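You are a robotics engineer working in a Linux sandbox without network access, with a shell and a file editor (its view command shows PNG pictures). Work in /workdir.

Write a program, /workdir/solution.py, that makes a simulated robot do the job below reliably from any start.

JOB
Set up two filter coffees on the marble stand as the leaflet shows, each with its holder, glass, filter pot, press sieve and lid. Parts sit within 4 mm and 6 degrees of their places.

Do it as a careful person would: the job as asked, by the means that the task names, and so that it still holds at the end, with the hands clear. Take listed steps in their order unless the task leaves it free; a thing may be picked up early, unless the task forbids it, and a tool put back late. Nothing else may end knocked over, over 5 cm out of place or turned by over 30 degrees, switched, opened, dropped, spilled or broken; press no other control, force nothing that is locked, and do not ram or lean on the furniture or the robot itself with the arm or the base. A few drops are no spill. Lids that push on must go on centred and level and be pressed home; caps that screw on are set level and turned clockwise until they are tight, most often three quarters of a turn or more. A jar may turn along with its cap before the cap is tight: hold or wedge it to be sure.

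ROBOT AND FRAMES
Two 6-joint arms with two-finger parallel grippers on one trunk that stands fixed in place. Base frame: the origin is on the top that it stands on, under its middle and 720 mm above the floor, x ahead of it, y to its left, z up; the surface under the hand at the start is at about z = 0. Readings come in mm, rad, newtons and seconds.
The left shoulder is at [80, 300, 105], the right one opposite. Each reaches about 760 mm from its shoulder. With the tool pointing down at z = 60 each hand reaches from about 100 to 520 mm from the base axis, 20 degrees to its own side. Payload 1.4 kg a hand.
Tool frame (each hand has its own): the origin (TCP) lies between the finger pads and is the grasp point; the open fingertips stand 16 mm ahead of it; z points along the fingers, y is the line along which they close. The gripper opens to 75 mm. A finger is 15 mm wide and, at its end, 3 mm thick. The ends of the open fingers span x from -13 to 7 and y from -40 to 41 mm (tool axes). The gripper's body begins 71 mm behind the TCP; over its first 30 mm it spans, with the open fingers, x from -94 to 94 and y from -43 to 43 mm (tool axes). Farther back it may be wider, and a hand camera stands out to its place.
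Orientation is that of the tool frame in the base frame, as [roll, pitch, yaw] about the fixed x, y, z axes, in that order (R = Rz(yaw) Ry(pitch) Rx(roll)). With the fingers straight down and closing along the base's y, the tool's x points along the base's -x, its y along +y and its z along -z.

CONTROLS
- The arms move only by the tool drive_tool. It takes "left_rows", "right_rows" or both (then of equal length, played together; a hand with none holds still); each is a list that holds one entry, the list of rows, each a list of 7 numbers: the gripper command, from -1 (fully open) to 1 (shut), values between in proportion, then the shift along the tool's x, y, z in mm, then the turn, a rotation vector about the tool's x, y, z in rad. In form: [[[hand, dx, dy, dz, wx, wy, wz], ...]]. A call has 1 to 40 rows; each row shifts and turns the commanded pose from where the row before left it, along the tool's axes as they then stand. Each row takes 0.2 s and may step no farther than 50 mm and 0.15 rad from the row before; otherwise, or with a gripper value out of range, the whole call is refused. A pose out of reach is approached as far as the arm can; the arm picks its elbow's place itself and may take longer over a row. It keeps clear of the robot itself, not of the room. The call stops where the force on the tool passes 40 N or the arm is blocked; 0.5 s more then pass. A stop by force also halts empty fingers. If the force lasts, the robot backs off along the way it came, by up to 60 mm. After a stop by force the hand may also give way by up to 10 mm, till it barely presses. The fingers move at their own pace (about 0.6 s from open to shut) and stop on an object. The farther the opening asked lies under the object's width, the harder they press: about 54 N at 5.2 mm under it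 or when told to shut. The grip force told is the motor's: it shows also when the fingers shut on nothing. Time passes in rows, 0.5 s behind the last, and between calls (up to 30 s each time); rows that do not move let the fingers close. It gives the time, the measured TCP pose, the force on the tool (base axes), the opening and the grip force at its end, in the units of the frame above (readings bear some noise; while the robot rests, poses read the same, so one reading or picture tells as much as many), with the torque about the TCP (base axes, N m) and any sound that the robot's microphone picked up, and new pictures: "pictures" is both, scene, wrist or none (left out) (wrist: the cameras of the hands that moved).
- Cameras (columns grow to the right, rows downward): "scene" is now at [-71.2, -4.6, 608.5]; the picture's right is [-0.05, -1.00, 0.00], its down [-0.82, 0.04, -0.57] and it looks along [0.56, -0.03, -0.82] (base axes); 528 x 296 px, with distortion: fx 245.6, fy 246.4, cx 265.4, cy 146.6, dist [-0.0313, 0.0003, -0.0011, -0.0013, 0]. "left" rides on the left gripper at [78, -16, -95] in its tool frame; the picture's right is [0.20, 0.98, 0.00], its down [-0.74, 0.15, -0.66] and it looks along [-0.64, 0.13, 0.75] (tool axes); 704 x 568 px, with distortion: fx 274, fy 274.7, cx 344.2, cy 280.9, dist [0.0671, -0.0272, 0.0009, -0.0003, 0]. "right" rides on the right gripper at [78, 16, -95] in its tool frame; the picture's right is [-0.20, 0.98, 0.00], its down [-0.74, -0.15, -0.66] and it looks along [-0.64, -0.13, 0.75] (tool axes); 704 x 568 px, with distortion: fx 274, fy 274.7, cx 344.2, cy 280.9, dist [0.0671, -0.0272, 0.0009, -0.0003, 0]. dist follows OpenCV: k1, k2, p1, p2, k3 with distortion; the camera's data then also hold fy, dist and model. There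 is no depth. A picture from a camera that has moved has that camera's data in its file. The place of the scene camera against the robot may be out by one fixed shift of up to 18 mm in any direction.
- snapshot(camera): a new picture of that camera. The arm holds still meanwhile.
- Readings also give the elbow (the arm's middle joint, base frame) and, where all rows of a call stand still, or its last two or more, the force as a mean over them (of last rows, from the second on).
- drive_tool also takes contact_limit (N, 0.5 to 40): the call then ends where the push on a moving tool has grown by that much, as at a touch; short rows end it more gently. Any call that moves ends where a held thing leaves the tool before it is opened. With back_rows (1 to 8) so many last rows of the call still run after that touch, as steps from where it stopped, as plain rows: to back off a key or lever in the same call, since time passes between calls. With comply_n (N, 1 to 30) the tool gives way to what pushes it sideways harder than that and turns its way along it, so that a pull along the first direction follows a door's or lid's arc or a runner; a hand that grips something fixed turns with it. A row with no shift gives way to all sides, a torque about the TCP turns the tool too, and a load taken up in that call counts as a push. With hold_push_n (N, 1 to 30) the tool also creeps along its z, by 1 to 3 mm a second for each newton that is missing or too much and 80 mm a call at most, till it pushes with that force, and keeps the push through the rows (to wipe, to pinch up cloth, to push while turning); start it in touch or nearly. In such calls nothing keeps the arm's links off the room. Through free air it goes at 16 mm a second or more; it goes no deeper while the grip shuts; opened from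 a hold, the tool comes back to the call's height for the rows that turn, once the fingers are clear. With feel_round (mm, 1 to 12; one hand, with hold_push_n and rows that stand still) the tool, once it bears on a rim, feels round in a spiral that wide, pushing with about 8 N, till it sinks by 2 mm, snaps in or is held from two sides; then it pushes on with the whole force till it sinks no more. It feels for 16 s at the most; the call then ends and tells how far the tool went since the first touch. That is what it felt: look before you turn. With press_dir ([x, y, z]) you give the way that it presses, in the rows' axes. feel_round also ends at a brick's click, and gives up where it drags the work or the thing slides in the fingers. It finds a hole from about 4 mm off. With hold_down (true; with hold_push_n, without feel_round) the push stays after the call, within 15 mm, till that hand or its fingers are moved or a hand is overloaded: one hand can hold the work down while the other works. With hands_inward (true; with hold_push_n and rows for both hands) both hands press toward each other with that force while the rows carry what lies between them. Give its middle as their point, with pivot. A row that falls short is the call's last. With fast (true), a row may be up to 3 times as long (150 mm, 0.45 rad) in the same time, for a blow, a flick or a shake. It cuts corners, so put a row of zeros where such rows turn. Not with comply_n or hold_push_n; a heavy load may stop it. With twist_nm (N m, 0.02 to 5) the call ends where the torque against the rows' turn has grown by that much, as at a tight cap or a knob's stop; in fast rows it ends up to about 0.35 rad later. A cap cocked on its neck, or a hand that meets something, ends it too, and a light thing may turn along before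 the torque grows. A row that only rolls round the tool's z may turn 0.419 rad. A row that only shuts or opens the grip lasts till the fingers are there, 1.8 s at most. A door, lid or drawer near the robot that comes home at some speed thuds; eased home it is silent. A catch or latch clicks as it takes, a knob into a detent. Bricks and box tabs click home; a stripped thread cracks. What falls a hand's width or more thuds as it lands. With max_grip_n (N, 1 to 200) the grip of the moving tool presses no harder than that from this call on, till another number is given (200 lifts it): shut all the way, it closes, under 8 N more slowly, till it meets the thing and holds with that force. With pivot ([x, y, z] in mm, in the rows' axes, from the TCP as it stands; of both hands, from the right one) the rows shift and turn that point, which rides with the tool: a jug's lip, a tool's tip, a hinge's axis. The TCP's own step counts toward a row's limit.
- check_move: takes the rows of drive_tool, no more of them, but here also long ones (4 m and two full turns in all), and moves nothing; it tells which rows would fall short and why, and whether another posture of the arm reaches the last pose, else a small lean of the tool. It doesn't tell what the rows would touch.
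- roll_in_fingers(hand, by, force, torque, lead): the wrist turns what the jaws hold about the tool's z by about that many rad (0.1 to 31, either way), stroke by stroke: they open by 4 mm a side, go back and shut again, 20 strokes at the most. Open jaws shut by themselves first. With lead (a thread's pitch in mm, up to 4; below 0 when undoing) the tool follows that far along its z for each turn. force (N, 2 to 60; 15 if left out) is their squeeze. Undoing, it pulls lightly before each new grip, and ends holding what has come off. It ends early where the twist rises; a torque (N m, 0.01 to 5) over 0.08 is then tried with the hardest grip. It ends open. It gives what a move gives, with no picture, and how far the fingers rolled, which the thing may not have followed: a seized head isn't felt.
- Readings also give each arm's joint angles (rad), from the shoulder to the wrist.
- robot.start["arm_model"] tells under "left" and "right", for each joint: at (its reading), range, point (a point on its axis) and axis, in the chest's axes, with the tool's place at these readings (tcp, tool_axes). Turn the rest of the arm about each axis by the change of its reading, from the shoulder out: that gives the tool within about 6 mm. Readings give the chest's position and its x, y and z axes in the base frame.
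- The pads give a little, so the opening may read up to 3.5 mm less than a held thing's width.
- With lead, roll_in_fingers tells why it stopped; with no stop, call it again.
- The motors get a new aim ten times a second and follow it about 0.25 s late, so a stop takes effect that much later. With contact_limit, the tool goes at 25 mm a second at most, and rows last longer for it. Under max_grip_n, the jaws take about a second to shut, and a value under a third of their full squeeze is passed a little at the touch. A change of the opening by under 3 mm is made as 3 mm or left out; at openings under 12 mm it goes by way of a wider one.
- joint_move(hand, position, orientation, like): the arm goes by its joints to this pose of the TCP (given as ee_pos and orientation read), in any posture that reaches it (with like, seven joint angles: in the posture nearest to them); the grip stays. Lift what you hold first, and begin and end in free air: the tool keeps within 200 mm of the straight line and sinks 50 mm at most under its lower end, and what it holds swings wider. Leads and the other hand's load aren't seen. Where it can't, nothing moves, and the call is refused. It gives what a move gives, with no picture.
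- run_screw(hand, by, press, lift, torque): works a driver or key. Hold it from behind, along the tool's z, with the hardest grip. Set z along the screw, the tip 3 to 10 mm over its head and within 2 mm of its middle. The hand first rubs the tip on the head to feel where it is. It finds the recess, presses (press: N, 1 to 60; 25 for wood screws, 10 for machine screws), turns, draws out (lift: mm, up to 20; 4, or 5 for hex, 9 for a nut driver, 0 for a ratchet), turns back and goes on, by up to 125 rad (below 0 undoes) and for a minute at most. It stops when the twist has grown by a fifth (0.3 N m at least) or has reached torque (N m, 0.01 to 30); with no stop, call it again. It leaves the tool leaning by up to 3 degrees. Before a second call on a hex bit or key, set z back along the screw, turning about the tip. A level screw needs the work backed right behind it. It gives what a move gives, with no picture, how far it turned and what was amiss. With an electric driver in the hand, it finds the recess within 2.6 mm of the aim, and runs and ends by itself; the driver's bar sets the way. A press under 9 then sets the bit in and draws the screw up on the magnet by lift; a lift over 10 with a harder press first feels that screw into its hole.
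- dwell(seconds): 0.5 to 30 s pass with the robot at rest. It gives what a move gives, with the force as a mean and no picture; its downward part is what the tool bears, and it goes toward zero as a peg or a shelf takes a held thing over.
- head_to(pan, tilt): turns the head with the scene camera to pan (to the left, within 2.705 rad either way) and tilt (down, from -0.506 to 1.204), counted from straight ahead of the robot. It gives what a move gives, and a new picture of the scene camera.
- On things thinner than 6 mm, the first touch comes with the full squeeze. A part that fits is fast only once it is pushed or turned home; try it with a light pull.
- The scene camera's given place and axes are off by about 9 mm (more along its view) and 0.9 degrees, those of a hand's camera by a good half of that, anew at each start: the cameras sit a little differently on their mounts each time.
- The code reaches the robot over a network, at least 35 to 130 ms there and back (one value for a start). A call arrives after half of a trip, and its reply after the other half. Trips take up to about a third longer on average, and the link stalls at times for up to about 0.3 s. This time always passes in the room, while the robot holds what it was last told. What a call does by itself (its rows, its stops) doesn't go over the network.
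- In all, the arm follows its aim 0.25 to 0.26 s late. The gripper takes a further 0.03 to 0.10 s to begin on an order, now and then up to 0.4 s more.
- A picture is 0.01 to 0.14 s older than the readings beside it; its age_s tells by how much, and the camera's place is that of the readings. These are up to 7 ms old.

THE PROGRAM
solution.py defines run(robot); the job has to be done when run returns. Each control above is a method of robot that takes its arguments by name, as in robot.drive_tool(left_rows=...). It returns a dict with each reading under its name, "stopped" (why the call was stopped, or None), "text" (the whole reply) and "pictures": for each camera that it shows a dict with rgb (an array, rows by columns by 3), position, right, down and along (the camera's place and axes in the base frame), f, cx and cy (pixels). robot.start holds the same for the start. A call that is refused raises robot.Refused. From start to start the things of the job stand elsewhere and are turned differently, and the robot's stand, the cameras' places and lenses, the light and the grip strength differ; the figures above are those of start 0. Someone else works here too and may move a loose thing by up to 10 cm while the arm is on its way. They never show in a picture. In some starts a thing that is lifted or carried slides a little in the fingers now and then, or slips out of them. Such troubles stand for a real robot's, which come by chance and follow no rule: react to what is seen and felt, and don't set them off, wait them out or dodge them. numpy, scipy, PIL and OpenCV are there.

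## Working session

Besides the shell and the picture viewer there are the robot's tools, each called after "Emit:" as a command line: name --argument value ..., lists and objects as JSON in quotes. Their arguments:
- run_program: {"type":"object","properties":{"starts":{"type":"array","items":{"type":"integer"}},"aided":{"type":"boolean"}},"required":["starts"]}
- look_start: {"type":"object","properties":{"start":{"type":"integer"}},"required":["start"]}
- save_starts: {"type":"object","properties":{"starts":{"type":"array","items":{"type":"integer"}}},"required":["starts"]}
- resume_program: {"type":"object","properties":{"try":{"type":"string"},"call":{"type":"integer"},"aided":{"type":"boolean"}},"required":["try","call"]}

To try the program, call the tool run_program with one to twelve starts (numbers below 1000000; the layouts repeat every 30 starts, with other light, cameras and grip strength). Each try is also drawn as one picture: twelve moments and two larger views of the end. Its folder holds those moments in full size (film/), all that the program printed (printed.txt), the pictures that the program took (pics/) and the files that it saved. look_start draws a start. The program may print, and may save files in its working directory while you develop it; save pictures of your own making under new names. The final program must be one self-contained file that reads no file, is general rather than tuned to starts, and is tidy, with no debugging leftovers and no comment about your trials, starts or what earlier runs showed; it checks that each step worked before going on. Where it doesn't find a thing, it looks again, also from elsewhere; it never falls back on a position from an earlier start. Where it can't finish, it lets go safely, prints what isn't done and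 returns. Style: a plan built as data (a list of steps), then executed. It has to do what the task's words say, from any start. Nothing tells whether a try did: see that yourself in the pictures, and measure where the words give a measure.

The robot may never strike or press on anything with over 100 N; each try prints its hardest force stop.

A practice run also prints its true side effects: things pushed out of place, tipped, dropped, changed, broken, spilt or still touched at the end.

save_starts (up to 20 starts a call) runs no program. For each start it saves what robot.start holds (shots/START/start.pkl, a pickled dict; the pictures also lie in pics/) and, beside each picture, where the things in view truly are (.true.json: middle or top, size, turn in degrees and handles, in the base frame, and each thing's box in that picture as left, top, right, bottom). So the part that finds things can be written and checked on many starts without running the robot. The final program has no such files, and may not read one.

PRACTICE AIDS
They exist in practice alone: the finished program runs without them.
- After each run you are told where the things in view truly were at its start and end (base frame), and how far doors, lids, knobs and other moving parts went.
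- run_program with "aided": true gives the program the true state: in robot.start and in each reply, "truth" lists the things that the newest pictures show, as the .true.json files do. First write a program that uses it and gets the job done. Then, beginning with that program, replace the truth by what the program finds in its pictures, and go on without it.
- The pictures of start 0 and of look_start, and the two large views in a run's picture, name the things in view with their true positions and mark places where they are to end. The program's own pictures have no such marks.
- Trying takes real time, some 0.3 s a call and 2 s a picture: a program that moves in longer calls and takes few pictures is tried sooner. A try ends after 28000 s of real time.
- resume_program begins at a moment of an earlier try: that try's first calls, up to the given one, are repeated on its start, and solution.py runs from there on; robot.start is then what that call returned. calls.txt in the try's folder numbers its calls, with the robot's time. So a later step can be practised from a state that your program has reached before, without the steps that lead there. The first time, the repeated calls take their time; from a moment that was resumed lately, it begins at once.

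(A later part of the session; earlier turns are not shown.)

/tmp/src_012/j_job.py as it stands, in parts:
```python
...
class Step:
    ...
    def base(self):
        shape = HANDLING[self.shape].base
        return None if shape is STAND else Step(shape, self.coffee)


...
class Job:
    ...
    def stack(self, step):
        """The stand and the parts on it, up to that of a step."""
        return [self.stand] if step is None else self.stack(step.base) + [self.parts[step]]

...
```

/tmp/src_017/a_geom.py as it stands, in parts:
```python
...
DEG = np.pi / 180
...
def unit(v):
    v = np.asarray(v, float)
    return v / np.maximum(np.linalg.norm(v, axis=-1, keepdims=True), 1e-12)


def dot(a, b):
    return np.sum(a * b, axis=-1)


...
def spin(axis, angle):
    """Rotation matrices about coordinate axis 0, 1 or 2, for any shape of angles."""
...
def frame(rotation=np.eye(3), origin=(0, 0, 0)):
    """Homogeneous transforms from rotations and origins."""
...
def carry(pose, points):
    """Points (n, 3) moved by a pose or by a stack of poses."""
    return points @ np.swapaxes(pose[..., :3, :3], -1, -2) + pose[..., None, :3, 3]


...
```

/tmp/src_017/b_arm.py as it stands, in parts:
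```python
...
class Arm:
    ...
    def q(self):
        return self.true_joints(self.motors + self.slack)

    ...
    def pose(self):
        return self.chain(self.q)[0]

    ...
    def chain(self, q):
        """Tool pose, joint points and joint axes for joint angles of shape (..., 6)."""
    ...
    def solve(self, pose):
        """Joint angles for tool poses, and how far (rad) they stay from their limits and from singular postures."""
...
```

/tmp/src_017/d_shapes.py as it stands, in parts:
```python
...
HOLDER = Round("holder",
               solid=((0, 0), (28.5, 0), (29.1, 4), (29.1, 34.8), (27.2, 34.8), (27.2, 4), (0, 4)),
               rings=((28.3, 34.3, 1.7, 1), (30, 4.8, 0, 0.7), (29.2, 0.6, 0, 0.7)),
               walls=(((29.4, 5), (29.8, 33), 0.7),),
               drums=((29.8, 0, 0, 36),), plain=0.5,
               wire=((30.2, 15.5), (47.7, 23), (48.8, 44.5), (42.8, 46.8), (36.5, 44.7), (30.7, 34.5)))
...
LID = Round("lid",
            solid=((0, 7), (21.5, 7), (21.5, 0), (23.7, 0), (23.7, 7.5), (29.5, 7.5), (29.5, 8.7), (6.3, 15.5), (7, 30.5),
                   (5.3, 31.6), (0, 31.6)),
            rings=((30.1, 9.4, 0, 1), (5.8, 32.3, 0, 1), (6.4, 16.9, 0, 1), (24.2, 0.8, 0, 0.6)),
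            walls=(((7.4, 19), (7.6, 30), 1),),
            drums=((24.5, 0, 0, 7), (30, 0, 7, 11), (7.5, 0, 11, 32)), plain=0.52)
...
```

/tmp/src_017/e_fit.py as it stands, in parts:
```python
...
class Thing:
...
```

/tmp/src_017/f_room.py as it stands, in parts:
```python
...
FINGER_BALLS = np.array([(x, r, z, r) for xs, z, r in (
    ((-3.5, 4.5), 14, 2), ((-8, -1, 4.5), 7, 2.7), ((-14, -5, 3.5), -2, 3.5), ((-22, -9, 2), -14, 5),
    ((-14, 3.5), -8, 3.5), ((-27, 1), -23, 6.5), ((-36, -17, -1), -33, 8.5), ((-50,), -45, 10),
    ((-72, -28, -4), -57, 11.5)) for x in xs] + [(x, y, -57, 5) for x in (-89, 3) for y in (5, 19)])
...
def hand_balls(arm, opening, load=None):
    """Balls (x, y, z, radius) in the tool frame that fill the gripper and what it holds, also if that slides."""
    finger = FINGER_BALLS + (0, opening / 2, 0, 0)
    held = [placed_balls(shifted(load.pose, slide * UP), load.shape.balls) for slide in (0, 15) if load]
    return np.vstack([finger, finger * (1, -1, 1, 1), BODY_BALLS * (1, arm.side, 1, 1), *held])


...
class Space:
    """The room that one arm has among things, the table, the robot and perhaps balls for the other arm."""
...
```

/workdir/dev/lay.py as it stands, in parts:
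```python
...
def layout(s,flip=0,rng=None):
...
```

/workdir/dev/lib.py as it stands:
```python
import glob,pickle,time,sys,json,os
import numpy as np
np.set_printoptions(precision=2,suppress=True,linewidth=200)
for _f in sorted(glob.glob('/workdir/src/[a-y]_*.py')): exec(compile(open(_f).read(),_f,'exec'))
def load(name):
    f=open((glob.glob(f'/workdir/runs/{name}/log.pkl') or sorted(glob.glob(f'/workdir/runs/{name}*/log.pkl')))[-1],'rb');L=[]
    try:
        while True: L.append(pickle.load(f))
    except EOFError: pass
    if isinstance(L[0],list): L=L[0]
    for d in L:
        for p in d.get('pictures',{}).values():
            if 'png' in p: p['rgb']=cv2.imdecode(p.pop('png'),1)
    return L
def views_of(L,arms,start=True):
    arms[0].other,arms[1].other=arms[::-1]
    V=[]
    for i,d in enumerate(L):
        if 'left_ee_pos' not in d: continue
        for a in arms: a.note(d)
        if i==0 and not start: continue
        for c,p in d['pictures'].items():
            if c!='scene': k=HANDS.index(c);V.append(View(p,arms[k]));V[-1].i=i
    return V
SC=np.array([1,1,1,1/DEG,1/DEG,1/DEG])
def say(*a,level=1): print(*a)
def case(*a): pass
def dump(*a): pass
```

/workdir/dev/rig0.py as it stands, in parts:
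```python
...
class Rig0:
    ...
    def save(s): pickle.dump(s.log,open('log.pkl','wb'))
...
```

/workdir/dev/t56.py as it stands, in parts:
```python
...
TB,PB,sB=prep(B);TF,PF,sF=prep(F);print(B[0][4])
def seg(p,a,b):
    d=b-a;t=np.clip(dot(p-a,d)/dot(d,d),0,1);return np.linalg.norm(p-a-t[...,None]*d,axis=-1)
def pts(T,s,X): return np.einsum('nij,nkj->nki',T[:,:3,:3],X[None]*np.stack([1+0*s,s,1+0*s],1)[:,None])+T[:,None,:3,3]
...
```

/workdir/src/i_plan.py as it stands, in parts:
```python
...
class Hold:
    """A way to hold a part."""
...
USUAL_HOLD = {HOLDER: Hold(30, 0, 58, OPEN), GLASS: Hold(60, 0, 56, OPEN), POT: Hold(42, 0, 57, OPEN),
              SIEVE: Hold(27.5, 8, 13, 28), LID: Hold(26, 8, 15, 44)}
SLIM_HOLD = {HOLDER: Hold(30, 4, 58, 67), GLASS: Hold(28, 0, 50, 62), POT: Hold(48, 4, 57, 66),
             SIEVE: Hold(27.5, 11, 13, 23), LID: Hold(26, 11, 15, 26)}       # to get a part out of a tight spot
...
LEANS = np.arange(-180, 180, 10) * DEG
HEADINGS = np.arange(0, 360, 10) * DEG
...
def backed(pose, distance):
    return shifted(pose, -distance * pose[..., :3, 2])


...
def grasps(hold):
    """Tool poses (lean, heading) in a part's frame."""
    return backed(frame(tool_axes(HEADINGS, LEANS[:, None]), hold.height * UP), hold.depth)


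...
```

```bash
cd /workdir && cat > dev/t57.py <<'E'
exec(open('/workdir/dev/t56.py').read().split("groups=")[0])
# use the program's own hand balls; fit the body as capsules with per-ball corrections
class A: side=1
H=hand_balls(A,75);nf=len(FINGER_BALLS);print(len(H),nf)
def parts(T,P,s):
    p=pts(T,s,H[:,:3]);hd=np.arctan2(P[:,1,1],P[:,1,0]);R=spin(2,-hd)
    loc=np.einsum('nij,nkj->nki',R,p);Pl=np.einsum('nij,nkj->nki',R,P)
    u=unit(Pl[:,2]-Pl[:,1]);w=np.cross([0,1,0],u);d=loc-Pl[:,1,None]
    return p,loc,np.stack([dot(d,w[:,None]),d[...,1],dot(d,u[:,None])],-1)
pb=parts(TB,PB,sB);pf=parts(TF,PF,sF)
def model(x,D,soft=1.0,full=False):
    p,loc,up=D;r=H[:,3]+np.r_[x[18:18+nf],x[18:18+nf],x[18+nf:]]
    d=np.stack([seg(p,np.array([x[0],0,x[1]]),np.array([x[0],0,x[2]]))-x[3],
                seg(loc,np.array([x[4],-x[6],x[5]]),np.array([x[4],x[6],x[5]]))-x[7],
                seg(up,np.array([x[8],0,x[9]]),np.array([x[10],0,x[11]]))-x[12],
                seg(loc,np.array([x[13],0,x[14]]),np.array([x[15],0,x[16]]))-x[17]],1)-r
    if full: return d
    m=d.min((1,2));return m-soft*np.log(np.exp(-(d-m[:,None,None])/soft).sum((1,2)))
x0=np.r_[0,0,50,60,20,105,10,55,0,0,0,264,45,0,60,0,100,55,np.zeros(len(H)-nf)]
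for lam in (3,0.15):
    f=lambda x:np.r_[model(x,pb),np.minimum(model(x,pf),0),lam*x[18:],0.02*(x-x00)[:18]]
    x00=x0.copy() if lam==3 else x00
    x0=least_squares(f,x0,loss='soft_l1',f_scale=2,max_nfev=25).x
    m=model(x0,pb);print(lam,x0[:18].round(),np.percentile(m,[0,1,5,25,50,75,95,99,100]).round(1),np.percentile(model(x0,pf),[0,.3,1,5]).round(1))
    d=model(x0,pb,full=True);print(np.bincount(d.min(2).argmin(1)))
k=d.min(1).argmin(1);k=np.where(k>=nf,k-nf,k);Hs=np.vstack([H[:nf],H[2*nf:]])
for i in range(len(Hs)):
    if (k==i).sum()>3: print(Hs[i],(k==i).sum(),x0[18+i].round(1))
np.save('/tmp/x0.npy',x0)
E
time OMP_NUM_THREADS=1 timeout 570 python dev/t57.py
```

```text
[ 60.1 300.1  64. ]
69 26
3 [-31.  -0.  67.  32.  23.  96.   0.  47. -14.  -1.  41. 267.  25.  -1.  61.   2. 125.  49.] [-11.7  -8.4  -5.9  -2.2   0.1   5.4  25.8  37.6  46.2] [-8.9 -5.8 -3.4  2.1]
[  1 631  37 151]
0.15 [-31.  -0.  67.  31.  23.  96.  -0.  46. -14.  -1.  35. 269.  27.  -2.  61.   2. 127.  48.] [-11.8  -8.6  -5.7  -2.1   0.1   5.3  25.4  37.4  45.3] [-7.6 -5.9 -3.5  2.1]
[  1 633  39 147]
[ 4.5 39.5 14.   2. ] 37 0.5
[-22.   42.5 -14.    5. ] 10 0.8
[ 3.5 41.  -8.   3.5] 5 -1.6
[  1.   44.  -23.    6.5] 87 1.2
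[-36.   46.  -33.    8.5] 5 0.2
[ -1.   46.  -33.    8.5] 44 1.3
[-50.   47.5 -45.   10. ] 27 3.5
[-72.   49.  -57.   11.5] 69 5.8
[-28.   49.  -57.   11.5] 68 5.9
[-89.   56.5 -57.    5. ] 7 2.0
[  3.   56.5 -57.    5. ] 249 5.0
[-45.  28. -88.  22.] 8 7.2
[-12. -28. -88.  22.] 5 4.9
[ -44.    0. -150.   36.] 7 8.9
[  92.  -19. -111.   25.] 181 -7.4
[  62.  -14. -117.   13.] 4 0.4
real	2m38.628s
user	2m27.123s
sys	0m11.435s
```

```bash
cd /workdir && cat > dev/t58.py <<'E'
exec(open('/workdir/dev/t57.py').read().split("x0=np.r_")[0])
x0=np.load('/tmp/x0.npy');m=model(x0,pb);Q=np.array([d[1] for d in B])
o=np.flatnonzero(m>10);print(len(o))
for i in o[:45]:
    cam=pb[0][i,-4]
    print(f'{m[i]:.0f}',B[i][0][0],Q[i],'tcp',TB[i,:3,3].round(),'cam',cam.round(),'cam loc',pb[1][i,-4].round())
E
OMP_NUM_THREADS=1 python dev/t58.py
```

```text
[ 60.1 300.1  64. ]
69 26
149
21 l [-1.59 -0.3   2.4   1.07  1.58 -0.58] tcp [-29. 140.  47.] cam [-60.  55. 161.] cam loc [ 56.  60. 161.]
17 r [-1.15 -0.91  2.81  0.74  2.15 -1.15] tcp [ -57. -179.   69.] cam [-106.  -76.  160.] cam loc [  26. -128.  160.]
23 r [ 1.17 -0.19  2.35  1.18  1.6  -0.68] tcp [ 80. 104.  51.] cam [ 93.  33. 177.] cam loc [ 67. -73. 177.]
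25 r [-1.29 -0.6   2.61  0.85  1.86 -0.74] tcp [ -30. -166.   48.] cam [-76. -63. 141.] cam loc [ 39. -90. 141.]
34 l [-0.98 -0.05  2.36  1.15  1.55  0.4 ] tcp [81. 84. 32.] cam [102.  24. 163.] cam loc [ 77. -72. 163.]
10 r [-2.44 -0.12  2.53  1.24  0.79  1.08] tcp [  17. -175.   91.] cam [ -27. -193.  229.] cam loc [145. 130. 229.]
21 r [ 0.76 -0.12  2.3   1.27  1.49  0.82] tcp [ 57. 117.  58.] cam [  1. 161. 185.] cam loc [112. 116. 185.]
12 l [-0.36 -0.23  2.36  1.18  1.56 -0.42] tcp [107.  57.  53.] cam [ 32.  52. 178.] cam loc [ 48.  38. 178.]
12 l [-2.5  -0.33  2.42  1.18  1.24  0.78] tcp [-45. 138.  70.] cam [  6. 147. 206.] cam loc [  83. -121.  206.]
23 l [-2.16  0.08  2.29  1.27  1.5   0.17] tcp [-41.  95.  44.] cam [ -5.  91. 185.] cam loc [ 79. -45. 185.]
18 r [-1.32 -0.53  2.54  1.03  1.76 -1.34] tcp [ -36. -161.   53.] cam [-109. -126.  174.] cam loc [  95. -137.  174.]
22 r [-2.18 -0.34  2.41  1.14  1.18  0.29] tcp [  -6. -140.   69.] cam [ 35. -79. 194.] cam loc [ 45.  74. 194.]
18 r [-1.65 -0.42  2.43  1.23  1.93  1.94] tcp [ -32. -151.   53.] cam [  76. -217.  124.] cam loc [211.  92. 124.]
32 l [-2.21  0.04  2.34  1.15  1.15  0.6 ] tcp [ -2. 156.  47.] cam [ 17. 157. 191.] cam loc [ 116. -107.  191.]
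25 l [-1.36 -0.23  2.34  1.28  1.64 -1.51] tcp [-25. 148.  59.] cam [-105.  171.  179.] cam loc [144. 139. 179.]
38 r [-1.68  0.15  2.23  1.3   1.31  0.72] tcp [  57. -134.   52.] cam [  98. -154.  189.] cam loc [143. 114. 189.]
22 r [ 1.09 -0.26  2.31  1.2   1.45 -0.53] tcp [ 64. 116.  63.] cam [ 67.  28. 179.] cam loc [ 56. -46. 179.]
19 r [-1.97 -0.5   2.42  1.11  1.36  0.55] tcp [   2. -145.   74.] cam [ 70. -84. 188.] cam loc [ 51.  97. 188.]
23 l [-1.2  -0.22  2.38  1.12  1.71  0.98] tcp [ 63. 126.  37.] cam [150.  69. 139.] cam loc [ 119. -114.  139.]
34 r [-1.04 -0.06  2.35  1.15  1.52  0.41] tcp [ 82. -89.  36.] cam [103. -30. 167.] cam loc [ 78.  74. 167.]
12 l [-1.44 -0.2   2.43  1.14  1.34  0.87] tcp [ 85. 111.  46.] cam [138.  87. 179.] cam loc [ 105. -125.  179.]
22 l [-1.23 -0.39  2.36  1.17  1.55 -0.95] tcp [ 17. 146.  68.] cam [-68. 103. 178.] cam loc [ 74.  98. 178.]
23 l [-1.22 -0.16  2.33  1.31  1.78  0.35] tcp [15. 96. 65.] cam [ 67.  32. 184.] cam loc [ 53. -52. 184.]
18 r [ 0.46 -0.32  2.64  0.96  1.05  1.27] tcp [ 53. 159.  40.] cam [ 51. 187. 183.] cam loc [128. 145. 183.]
45 r [-1.59 -0.3   2.56  0.89  1.08  1.43] tcp [ 114. -164.   47.] cam [ 145. -172.  189.] cam loc [170. 147. 189.]
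11 r [ 0.63 -0.06  2.31  1.1   1.61 -0.07] tcp [117.  73.  35.] cam [ 53.  48. 163.] cam loc [ 71.   7. 163.]
23 r [-1.65 -0.46  2.37  1.17  1.49 -0.76] tcp [ -27. -136.   73.] cam [-79. -45. 174.] cam loc [ 51. -75. 174.]
36 l [-1.25 -0.24  2.33  1.18  1.51  0.39] tcp [ 66. 111.  60.] cam [ 89.  39. 183.] cam loc [ 65. -72. 183.]
43 r [-1.28 -0.6   2.63  0.78  0.75 -1.17] tcp [ 141. -139.   60.] cam [  -3. -123.   59.] cam loc [117. -39.  59.]
11 l [-1.95 -0.49  2.48  1.15  1.57  0.39] tcp [-23. 102.  53.] cam [ 55.  49. 164.] cam loc [ 25. -69. 164.]
13 r [ 0.51 -0.09  2.38  1.27  1.51  0.23] tcp [62. 58. 50.] cam [ 19.  71. 188.] cam loc [ 52.  52. 188.]
14 r [-0.7  -0.34  2.39  1.27  1.61 -1.47] tcp [  67. -123.   61.] cam [   6. -183.  179.] cam loc [ 122. -136.  179.]
23 l [ 0.83 -0.23  2.37  1.19  1.43 -0.72] tcp [ 87. -86.  49.] cam [ 90.   1. 165.] cam loc [ 60.  67. 165.]
24 l [-0.86 -0.33  2.57  1.    2.09 -1.12] tcp [ -7. 171.  52.] cam [-43. 144. 191.] cam loc [ 81. 127. 191.]
21 l [-2.09 -0.21  2.3   1.37  1.1  -1.57] tcp [-34. 133.  64.] cam [-149.   67.  124.] cam loc [132.  96. 124.]
21 r [-1.75 -0.47  2.38  1.22  1.5   0.39] tcp [   7. -118.   77.] cam [ 65. -47. 189.] cam loc [ 35.  72. 189.]
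42 r [-1.61 -0.11  2.22  1.27  1.74  1.03] tcp [   3. -150.   60.] cam [ 110. -147.  159.] cam loc [143. 115. 159.]
15 r [-1.36 -0.66  2.59  0.97  1.68 -1.21] tcp [ -26. -159.   53.] cam [-108.  -98.  156.] cam loc [  72. -126.  156.]
17 l [-1.32 -0.36  2.33  1.38  1.8   1.92] tcp [ 37. 136.  69.] cam [153. 175. 147.] cam loc [ 207. -105.  147.]
18 l [-1.86 -0.5   2.51  0.99  1.56  1.1 ] tcp [ -4. 161.  46.] cam [ 93. 147. 154.] cam loc [ 115. -131.  154.]
24 l [-1.44 -0.29  2.48  0.87  0.66 -0.98] tcp [131. 157.  60.] cam [ -5. 106.  70.] cam loc [105.  19.  70.]
27 l [-1.39 -0.37  2.49  0.95  1.58 -1.  ] tcp [-10. 163.  34.] cam [-88. 102. 140.] cam loc [ 84. 105. 140.]
11 r [-1.91 -0.39  2.47  1.13  1.53  1.78] tcp [  -5. -163.   44.] cam [  57. -233.  155.] cam loc [201. 131. 155.]
24 r [-1.76 -0.38  2.49  1.04  1.44  1.22] tcp [  34. -157.   43.] cam [ 112. -158.  166.] cam loc [134. 140. 166.]
23 l [-1.46 -0.32  2.4   1.09  1.52  0.3 ] tcp [ 36. 128.  50.] cam [ 67.  45. 166.] cam loc [ 53. -62. 166.]
```

```bash
cd /workdir && cat > dev/t59.py <<'E'
exec(open('/workdir/dev/lay.py').read())
J=layout(25);arm=J.arms[0]
def seg(p,a,b):
    d=b-a;t=np.clip(dot(p-a,d)/dot(d,d),0,1);return np.linalg.norm(p-a-t[...,None]*d,axis=-1)
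x=np.load('/tmp/x0.npy');nf=26
def body(q,opening):
    H=hand_balls(arm,opening);T,P,_=arm.chain(q);p=carry(T,H[:,:3])-arm.base*(1,1,0);P=P-arm.base*(1,1,0)
    R=spin(2,-np.arctan2(P[:,1,1],P[:,1,0]));loc=np.einsum('nij,nkj->nki',R,p);r=H[:,3]+np.r_[x[18:18+nf],x[18:18+nf],x[18+nf:]]
    return np.minimum(np.linalg.norm(loc-(23,0,96),axis=-1)-46-r,seg(loc,np.array([-2,0,61.]),np.array([2,0,127.]))-48-r).min(1)
for name,sh,hold,off in(('usual',HOLDER,USUAL_HOLD[HOLDER],0),('slim',HOLDER,SLIM_HOLD[HOLDER],0),('rim+',HOLDER,Hold(30,4,3,20),28),('rim-',HOLDER,Hold(30,4,3,20),-28),('lid',LID,USUAL_HOLD[LID],0),('lidslim',LID,SLIM_HOLD[LID],0)):
  row=[]
  for r in(80,90,103,115,130):
    part=Thing(sh,frame(origin=[arm.base[0]+r,arm.base[1],0]));tools=part.pose@grasps(hold)@frame(origin=(0,off,0))
    st=np.stack([tools,backed(tools,18),backed(tools,35),backed(tools,70)],-3);q,sp=arm.solve(st);ok=sp.min(-1)>0.03;q=q[ok]
    room=Space(arm,[],None,hold.opening).room(q).min(-1);b=body(q.reshape(-1,6),hold.opening).reshape(-1,4).min(1)
    v=np.minimum(room,b);i=v.argmax() if len(v) else None
    row.append('-' if i is None else f'{r}: {v[i]:.0f} (room {room[i]:.0f} n {(v>2).sum()}/{(room>2).sum()} lean {np.broadcast_to(LEANS[:,None],ok.shape)[ok][i]/DEG:.0f} hd {np.broadcast_to(HEADINGS,ok.shape)[ok][i]/DEG:.0f})')
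  print(name,*row,sep='\n   ')
E
time OMP_NUM_THREADS=1 python dev/t59.py
```

```text
usual
   80: 4 (room 4 n 2/4 lean -30 hd 40)
   90: 10 (room 10 n 5/12 lean -30 hd 40)
   103: 14 (room 14 n 12/23 lean -30 hd 50)
   115: 14 (room 14 n 25/45 lean -30 hd 60)
   130: 14 (room 14 n 54/101 lean -30 hd 70)
slim
   80: 3 (room 3 n 3/5 lean -30 hd 40)
   90: 10 (room 13 n 4/12 lean -30 hd 50)
   103: 18 (room 18 n 11/25 lean -30 hd 50)
   115: 18 (room 18 n 23/49 lean -30 hd 60)
   130: 18 (room 18 n 63/108 lean 0 hd 40)
rim+
   80: 11 (room 15 n 12/24 lean -30 hd 280)
   90: 18 (room 18 n 26/49 lean -30 hd 280)
   103: 18 (room 18 n 58/72 lean 0 hd 310)
   115: 18 (room 18 n 76/89 lean 0 hd 310)
   130: 18 (room 18 n 100/109 lean 0 hd 320)
rim-
   80: 18 (room 18 n 30/39 lean -30 hd 60)
   90: 18 (room 18 n 50/60 lean -30 hd 90)
   103: 18 (room 18 n 68/76 lean 0 hd 80)
   115: 18 (room 18 n 78/85 lean 0 hd 90)
   130: 18 (room 18 n 95/102 lean 0 hd 90)
lid
   80: 8 (room 10 n 4/11 lean -40 hd 60)
   90: 14 (room 17 n 8/17 lean -30 hd 50)
   103: 17 (room 17 n 18/43 lean -20 hd 40)
   115: 17 (room 17 n 41/81 lean -10 hd 40)
   130: 18 (room 18 n 100/118 lean 0 hd 50)
lidslim
   80: 10 (room 11 n 5/12 lean -30 hd 50)
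   90: 17 (room 17 n 10/21 lean -30 hd 50)
   103: 20 (room 20 n 29/46 lean -20 hd 50)
   115: 20 (room 20 n 59/81 lean -10 hd 50)
   130: 21 (room 21 n 106/122 lean 0 hd 60)
real	0m1.885s
user	0m1.719s
sys	0m0.140s
```

View /workdir/runs/019_start25/film.png

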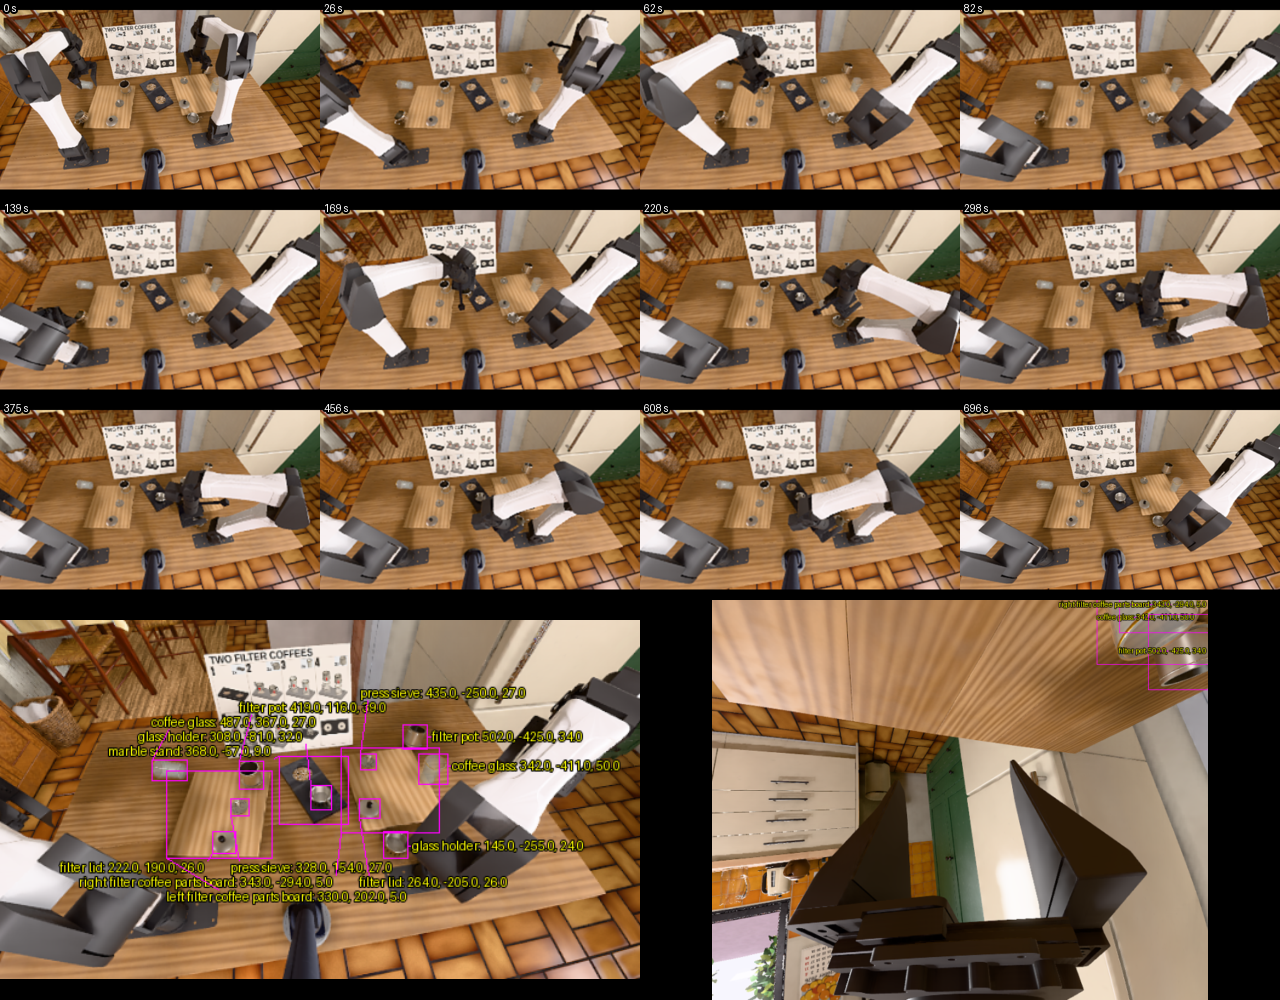

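```bash
cd /workdir && cat > dev/t58.py <<'E'
exec(open('/workdir/dev/t57.py').read().split("x0=np.r_")[0])
x0=np.load('/tmp/x0.npy');m=model(x0,pb);Q=np.array([d[1] for d in B]);QF=np.array([d[1] for d in F])
o=m>8;print(o.sum())
def feats(T,P,s,Q):
    p=np.concatenate([pts(T,s,H[:,:3]),P[:,3:],pts(T,s,np.array([[-44,0,-166.]]))],1);f={}
    segs={'base':(0*P[:,0],P[:,0]),'sh':(P[:,0],P[:,1]),'upper':(P[:,1],P[:,2]),'fore':(P[:,2],P[:,3])}
    for n,(a,b) in segs.items():
        d=seg(p,a[:,None],b[:,None])
        for i in range(p.shape[1]): f[n,i]=d[:,i]
    for i in range(p.shape[1]):
        f['x',i]=p[:,i,0];f['rad',i]=np.hypot(p[:,i,0],p[:,i,1])
    for j in range(6): f['q',j]=Q[:,j];f['-q',j]=-Q[:,j]
    f['q23',0]=-Q[:,2]-Q[:,3];f['q123',0]=-Q[:,1:4].sum(1)
    return f
fb=feats(TB,PB,sB,Q);ff=feats(TF,PF,sF,QF)
res=sorted(((np.mean(fb[k][o]<np.percentile(ff[k],3)),k) for k in fb),reverse=True)
for r,k in res[:10]: print(round(r,2),k,H[k[1]] if k[1]<len(H) else '',np.percentile(fb[k][o],[5,25,50,75,95]),np.percentile(ff[k],[0,1,3,10]))
E
OMP_NUM_THREADS=1 python dev/t58.py
```

```text
[ 60.1 300.1  64. ]
69 26
175
0.18 ('x', 49) [-89.  -56.5 -57.    5. ] [-113.99  -18.93   52.68  108.16  171.44] [-165.37 -106.5   -43.11   23.79]
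0.18 ('x', 48) [-89.  -42.5 -57.    5. ] [-109.27  -17.79   52.95  107.78  165.66] [-163.41 -109.13  -51.74   24.49]
0.17 ('x', 65) [  92.  -19. -111.   25.] [-106.19  -25.4    56.64   94.79  145.8 ] [-149.46 -101.2   -61.51  -21.74]
0.17 ('x', 45) [-72.  -49.  -57.   11.5] [-96.45  -9.34  48.53  95.15 154.71] [-147.83  -92.22  -36.73   27.74]
0.17 ('x', 51) [  3.  -56.5 -57.    5. ] [-41.33   7.27  37.55  89.9  137.59] [-91.02 -38.04  -9.03  18.39]
0.17 ('x', 50) [  3.  -42.5 -57.    5. ] [-39.53   3.34  39.45  83.9  125.58] [-88.88 -40.3  -12.75  19.24]
0.17 ('x', 39) [-27.  -44.  -23.    6.5] [-54.89   4.75  36.55  84.38 134.57] [-96.78 -46.42 -14.89  26.03]
0.17 ('x', 37) [-14.  -41.   -8.    3.5] [-40.72   0.62  35.58  84.14 128.37] [-81.43 -36.13 -14.4   24.88]
0.17 ('x', 36) [  2.  -42.5 -14.    5. ] [-40.78   0.75  36.57  85.99 124.34] [-66.79 -31.89 -12.72  20.06]
0.17 ('x', 34) [-22.  -42.5 -14.    5. ] [-48.07   2.89  37.39  86.16 131.47] [-89.95 -41.87 -15.12  25.32]
```

```bash
cd /workdir && cat > dev/t57b.py <<'E'
exec(open('/workdir/dev/t57.py').read().split("def model")[0])
def box(p,c,h):
    d=np.abs(p-c)-h;return np.linalg.norm(np.maximum(d,0),axis=-1)+np.minimum(d.max(-1),0)
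def model(x,D,full=False):
    p,loc,up=D;r=H[:,3]+x[16]*(np.arange(len(H))==65)+x[17]*((H[:,2]<-40)&(H[:,0]<10))
    d=np.stack([box(p,np.array([x[0],0,0]),x[1:4])-x[4],
                np.linalg.norm(loc-np.array([x[5],0,x[6]]),axis=-1)-x[7],
                seg(up,np.array([x[8],0,0]),np.array([x[9],0,264]))-x[10],
                seg(loc,np.array([x[11],0,x[12]]),np.array([x[13],0,x[14]]))-x[15]],1)-r
    if full: return d
    m=d.min((1,2));return m-np.log(np.exp(-(d-m[:,None,None])).sum((1,2)))
x00=np.r_[0,36,100,20,10,23,96,46,-10,20,30,0,50,0,125,48,-7,4.]
f=lambda x:np.r_[model(x,pb),np.minimum(model(x,pf),0),0.02*(x-x00)]
x0=least_squares(f,x00,loss='soft_l1',f_scale=2,max_nfev=30).x
m=model(x0,pb);print(x0.round(),np.percentile(m,[0,1,5,25,50,75,95,99,100]).round(1),np.percentile(model(x0,pf),[0,.3,1,5]).round(1))
d=model(x0,pb,full=True);print(np.bincount(d.min(2).argmin(1)));np.save('/tmp/x1.npy',x0)
Q=np.array([d[1] for d in B])
for i in np.flatnonzero(m>12)[:25]: print(f'{m[i]:.0f}',B[i][0][0],Q[i],'tcp',TB[i,:3,3].round(),'hub',pts(TB[i:i+1],sB[i:i+1],np.array([[-44,0,-166.]]))[0,0].round())
E
time OMP_NUM_THREADS=1 timeout 570 python dev/t57b.py
```

```text
[ 60.1 300.1  64. ]
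69 26
[  0.  15.  88.  41.  23.  27.  98.  41.  -3. -44.  49. -27.  56.  -9.  97.  63. -11.   3.] [-22.4  -7.3  -4.4  -1.5   0.2   1.9   5.1   7.4   9.6] [-13.5  -4.1  -2.    2.4]
[214 178 419   9]
real	0m34.252s
user	0m31.624s
sys	0m2.613s
```

```bash
cd /workdir && cat > dev/t57c.py <<'E'
exec(open('/workdir/dev/t57.py').read().split("def model")[0])
def box(p,c,h):
    d=np.abs(p-c)-h;return np.linalg.norm(np.maximum(d,0),axis=-1)+np.minimum(d.max(-1),0)
def model(x,D,P,full=False):
    p=D[0];P=P.copy();P[:,0,2]=x[5]
    d=np.stack([box(p,np.zeros(3),x[:3]),seg(p,P[:,0,None],P[:,1,None])-x[3],seg(p,P[:,1,None],P[:,2,None])-x[4]],1)-H[:,3]
    return d if full else d.min((1,2))
x00=np.r_[36,100,55,50,42,60]
for x in (least_squares(lambda x:np.r_[model(x,pb,PB),np.minimum(model(x,pf,PF),0),0.02*(x-x00)],x00,loss='soft_l1',f_scale=2,max_nfev=30).x,np.r_[38,108,58,51,42,64],np.r_[38,108,58,52,42,64],np.r_[38,106,56,52,42,20]):
    m=model(x,pb,PB);print(x.round(),np.percentile(m,[0,1,5,25,50,75,95,99,100]).round(1),np.percentile(model(x,pf,PF),[0,.3,1,5]).round(1))
    k=model(x,pb,PB,True).min(2).argmin(1);print([np.percentile(m[k==i],[5,50,95]).round() for i in range(3) if (k==i).any()],np.bincount(k))
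E
time OMP_NUM_THREADS=1 timeout 570 python dev/t57c.py
```

```text
[ 60.1 300.1  64. ]
69 26
[ 34. 107.  59.  48.  24.  84.] [-22.7 -16.5 -11.8  -1.9   0.6   2.6   7.1  10.7  13.8] [-13.8  -9.2  -5.    1.1]
[array([-8.,  1.,  7.]), array([-13.,   1.,   7.]), array([-5.,  1., 12.])] [209 558  53]
[ 38 108  58  51  42  64] [-25.9 -21.9 -17.3  -6.   -2.5  -0.1   3.8   6.3   9.3] [-22.9 -19.7 -15.7  -6.9]
[array([-9., -1.,  4.]), array([-16.,  -2.,   4.]), array([-21., -11.,  -2.])] [190 501 129]
[ 38 108  58  52  42  64] [-25.9 -21.9 -17.9  -6.5  -3.3  -0.8   3.3   5.7   8.3] [-22.9 -19.7 -15.8  -7.2]
[array([-9., -1.,  5.]), array([-17.,  -3.,   3.]), array([-21., -12.,  -2.])] [187 510 123]
[ 38 106  56  52  42  20] [-24.8 -21.9 -17.8  -6.2  -3.   -0.7   4.4   6.8   8.4] [-22.9 -19.7 -16.   -7.3]
[array([-8.,  1.,  6.]), array([-17.,  -3.,   3.]), array([-21., -12.,  -2.])] [181 516 123]
real	0m9.548s
user	0m8.659s
sys	0m0.870s
```

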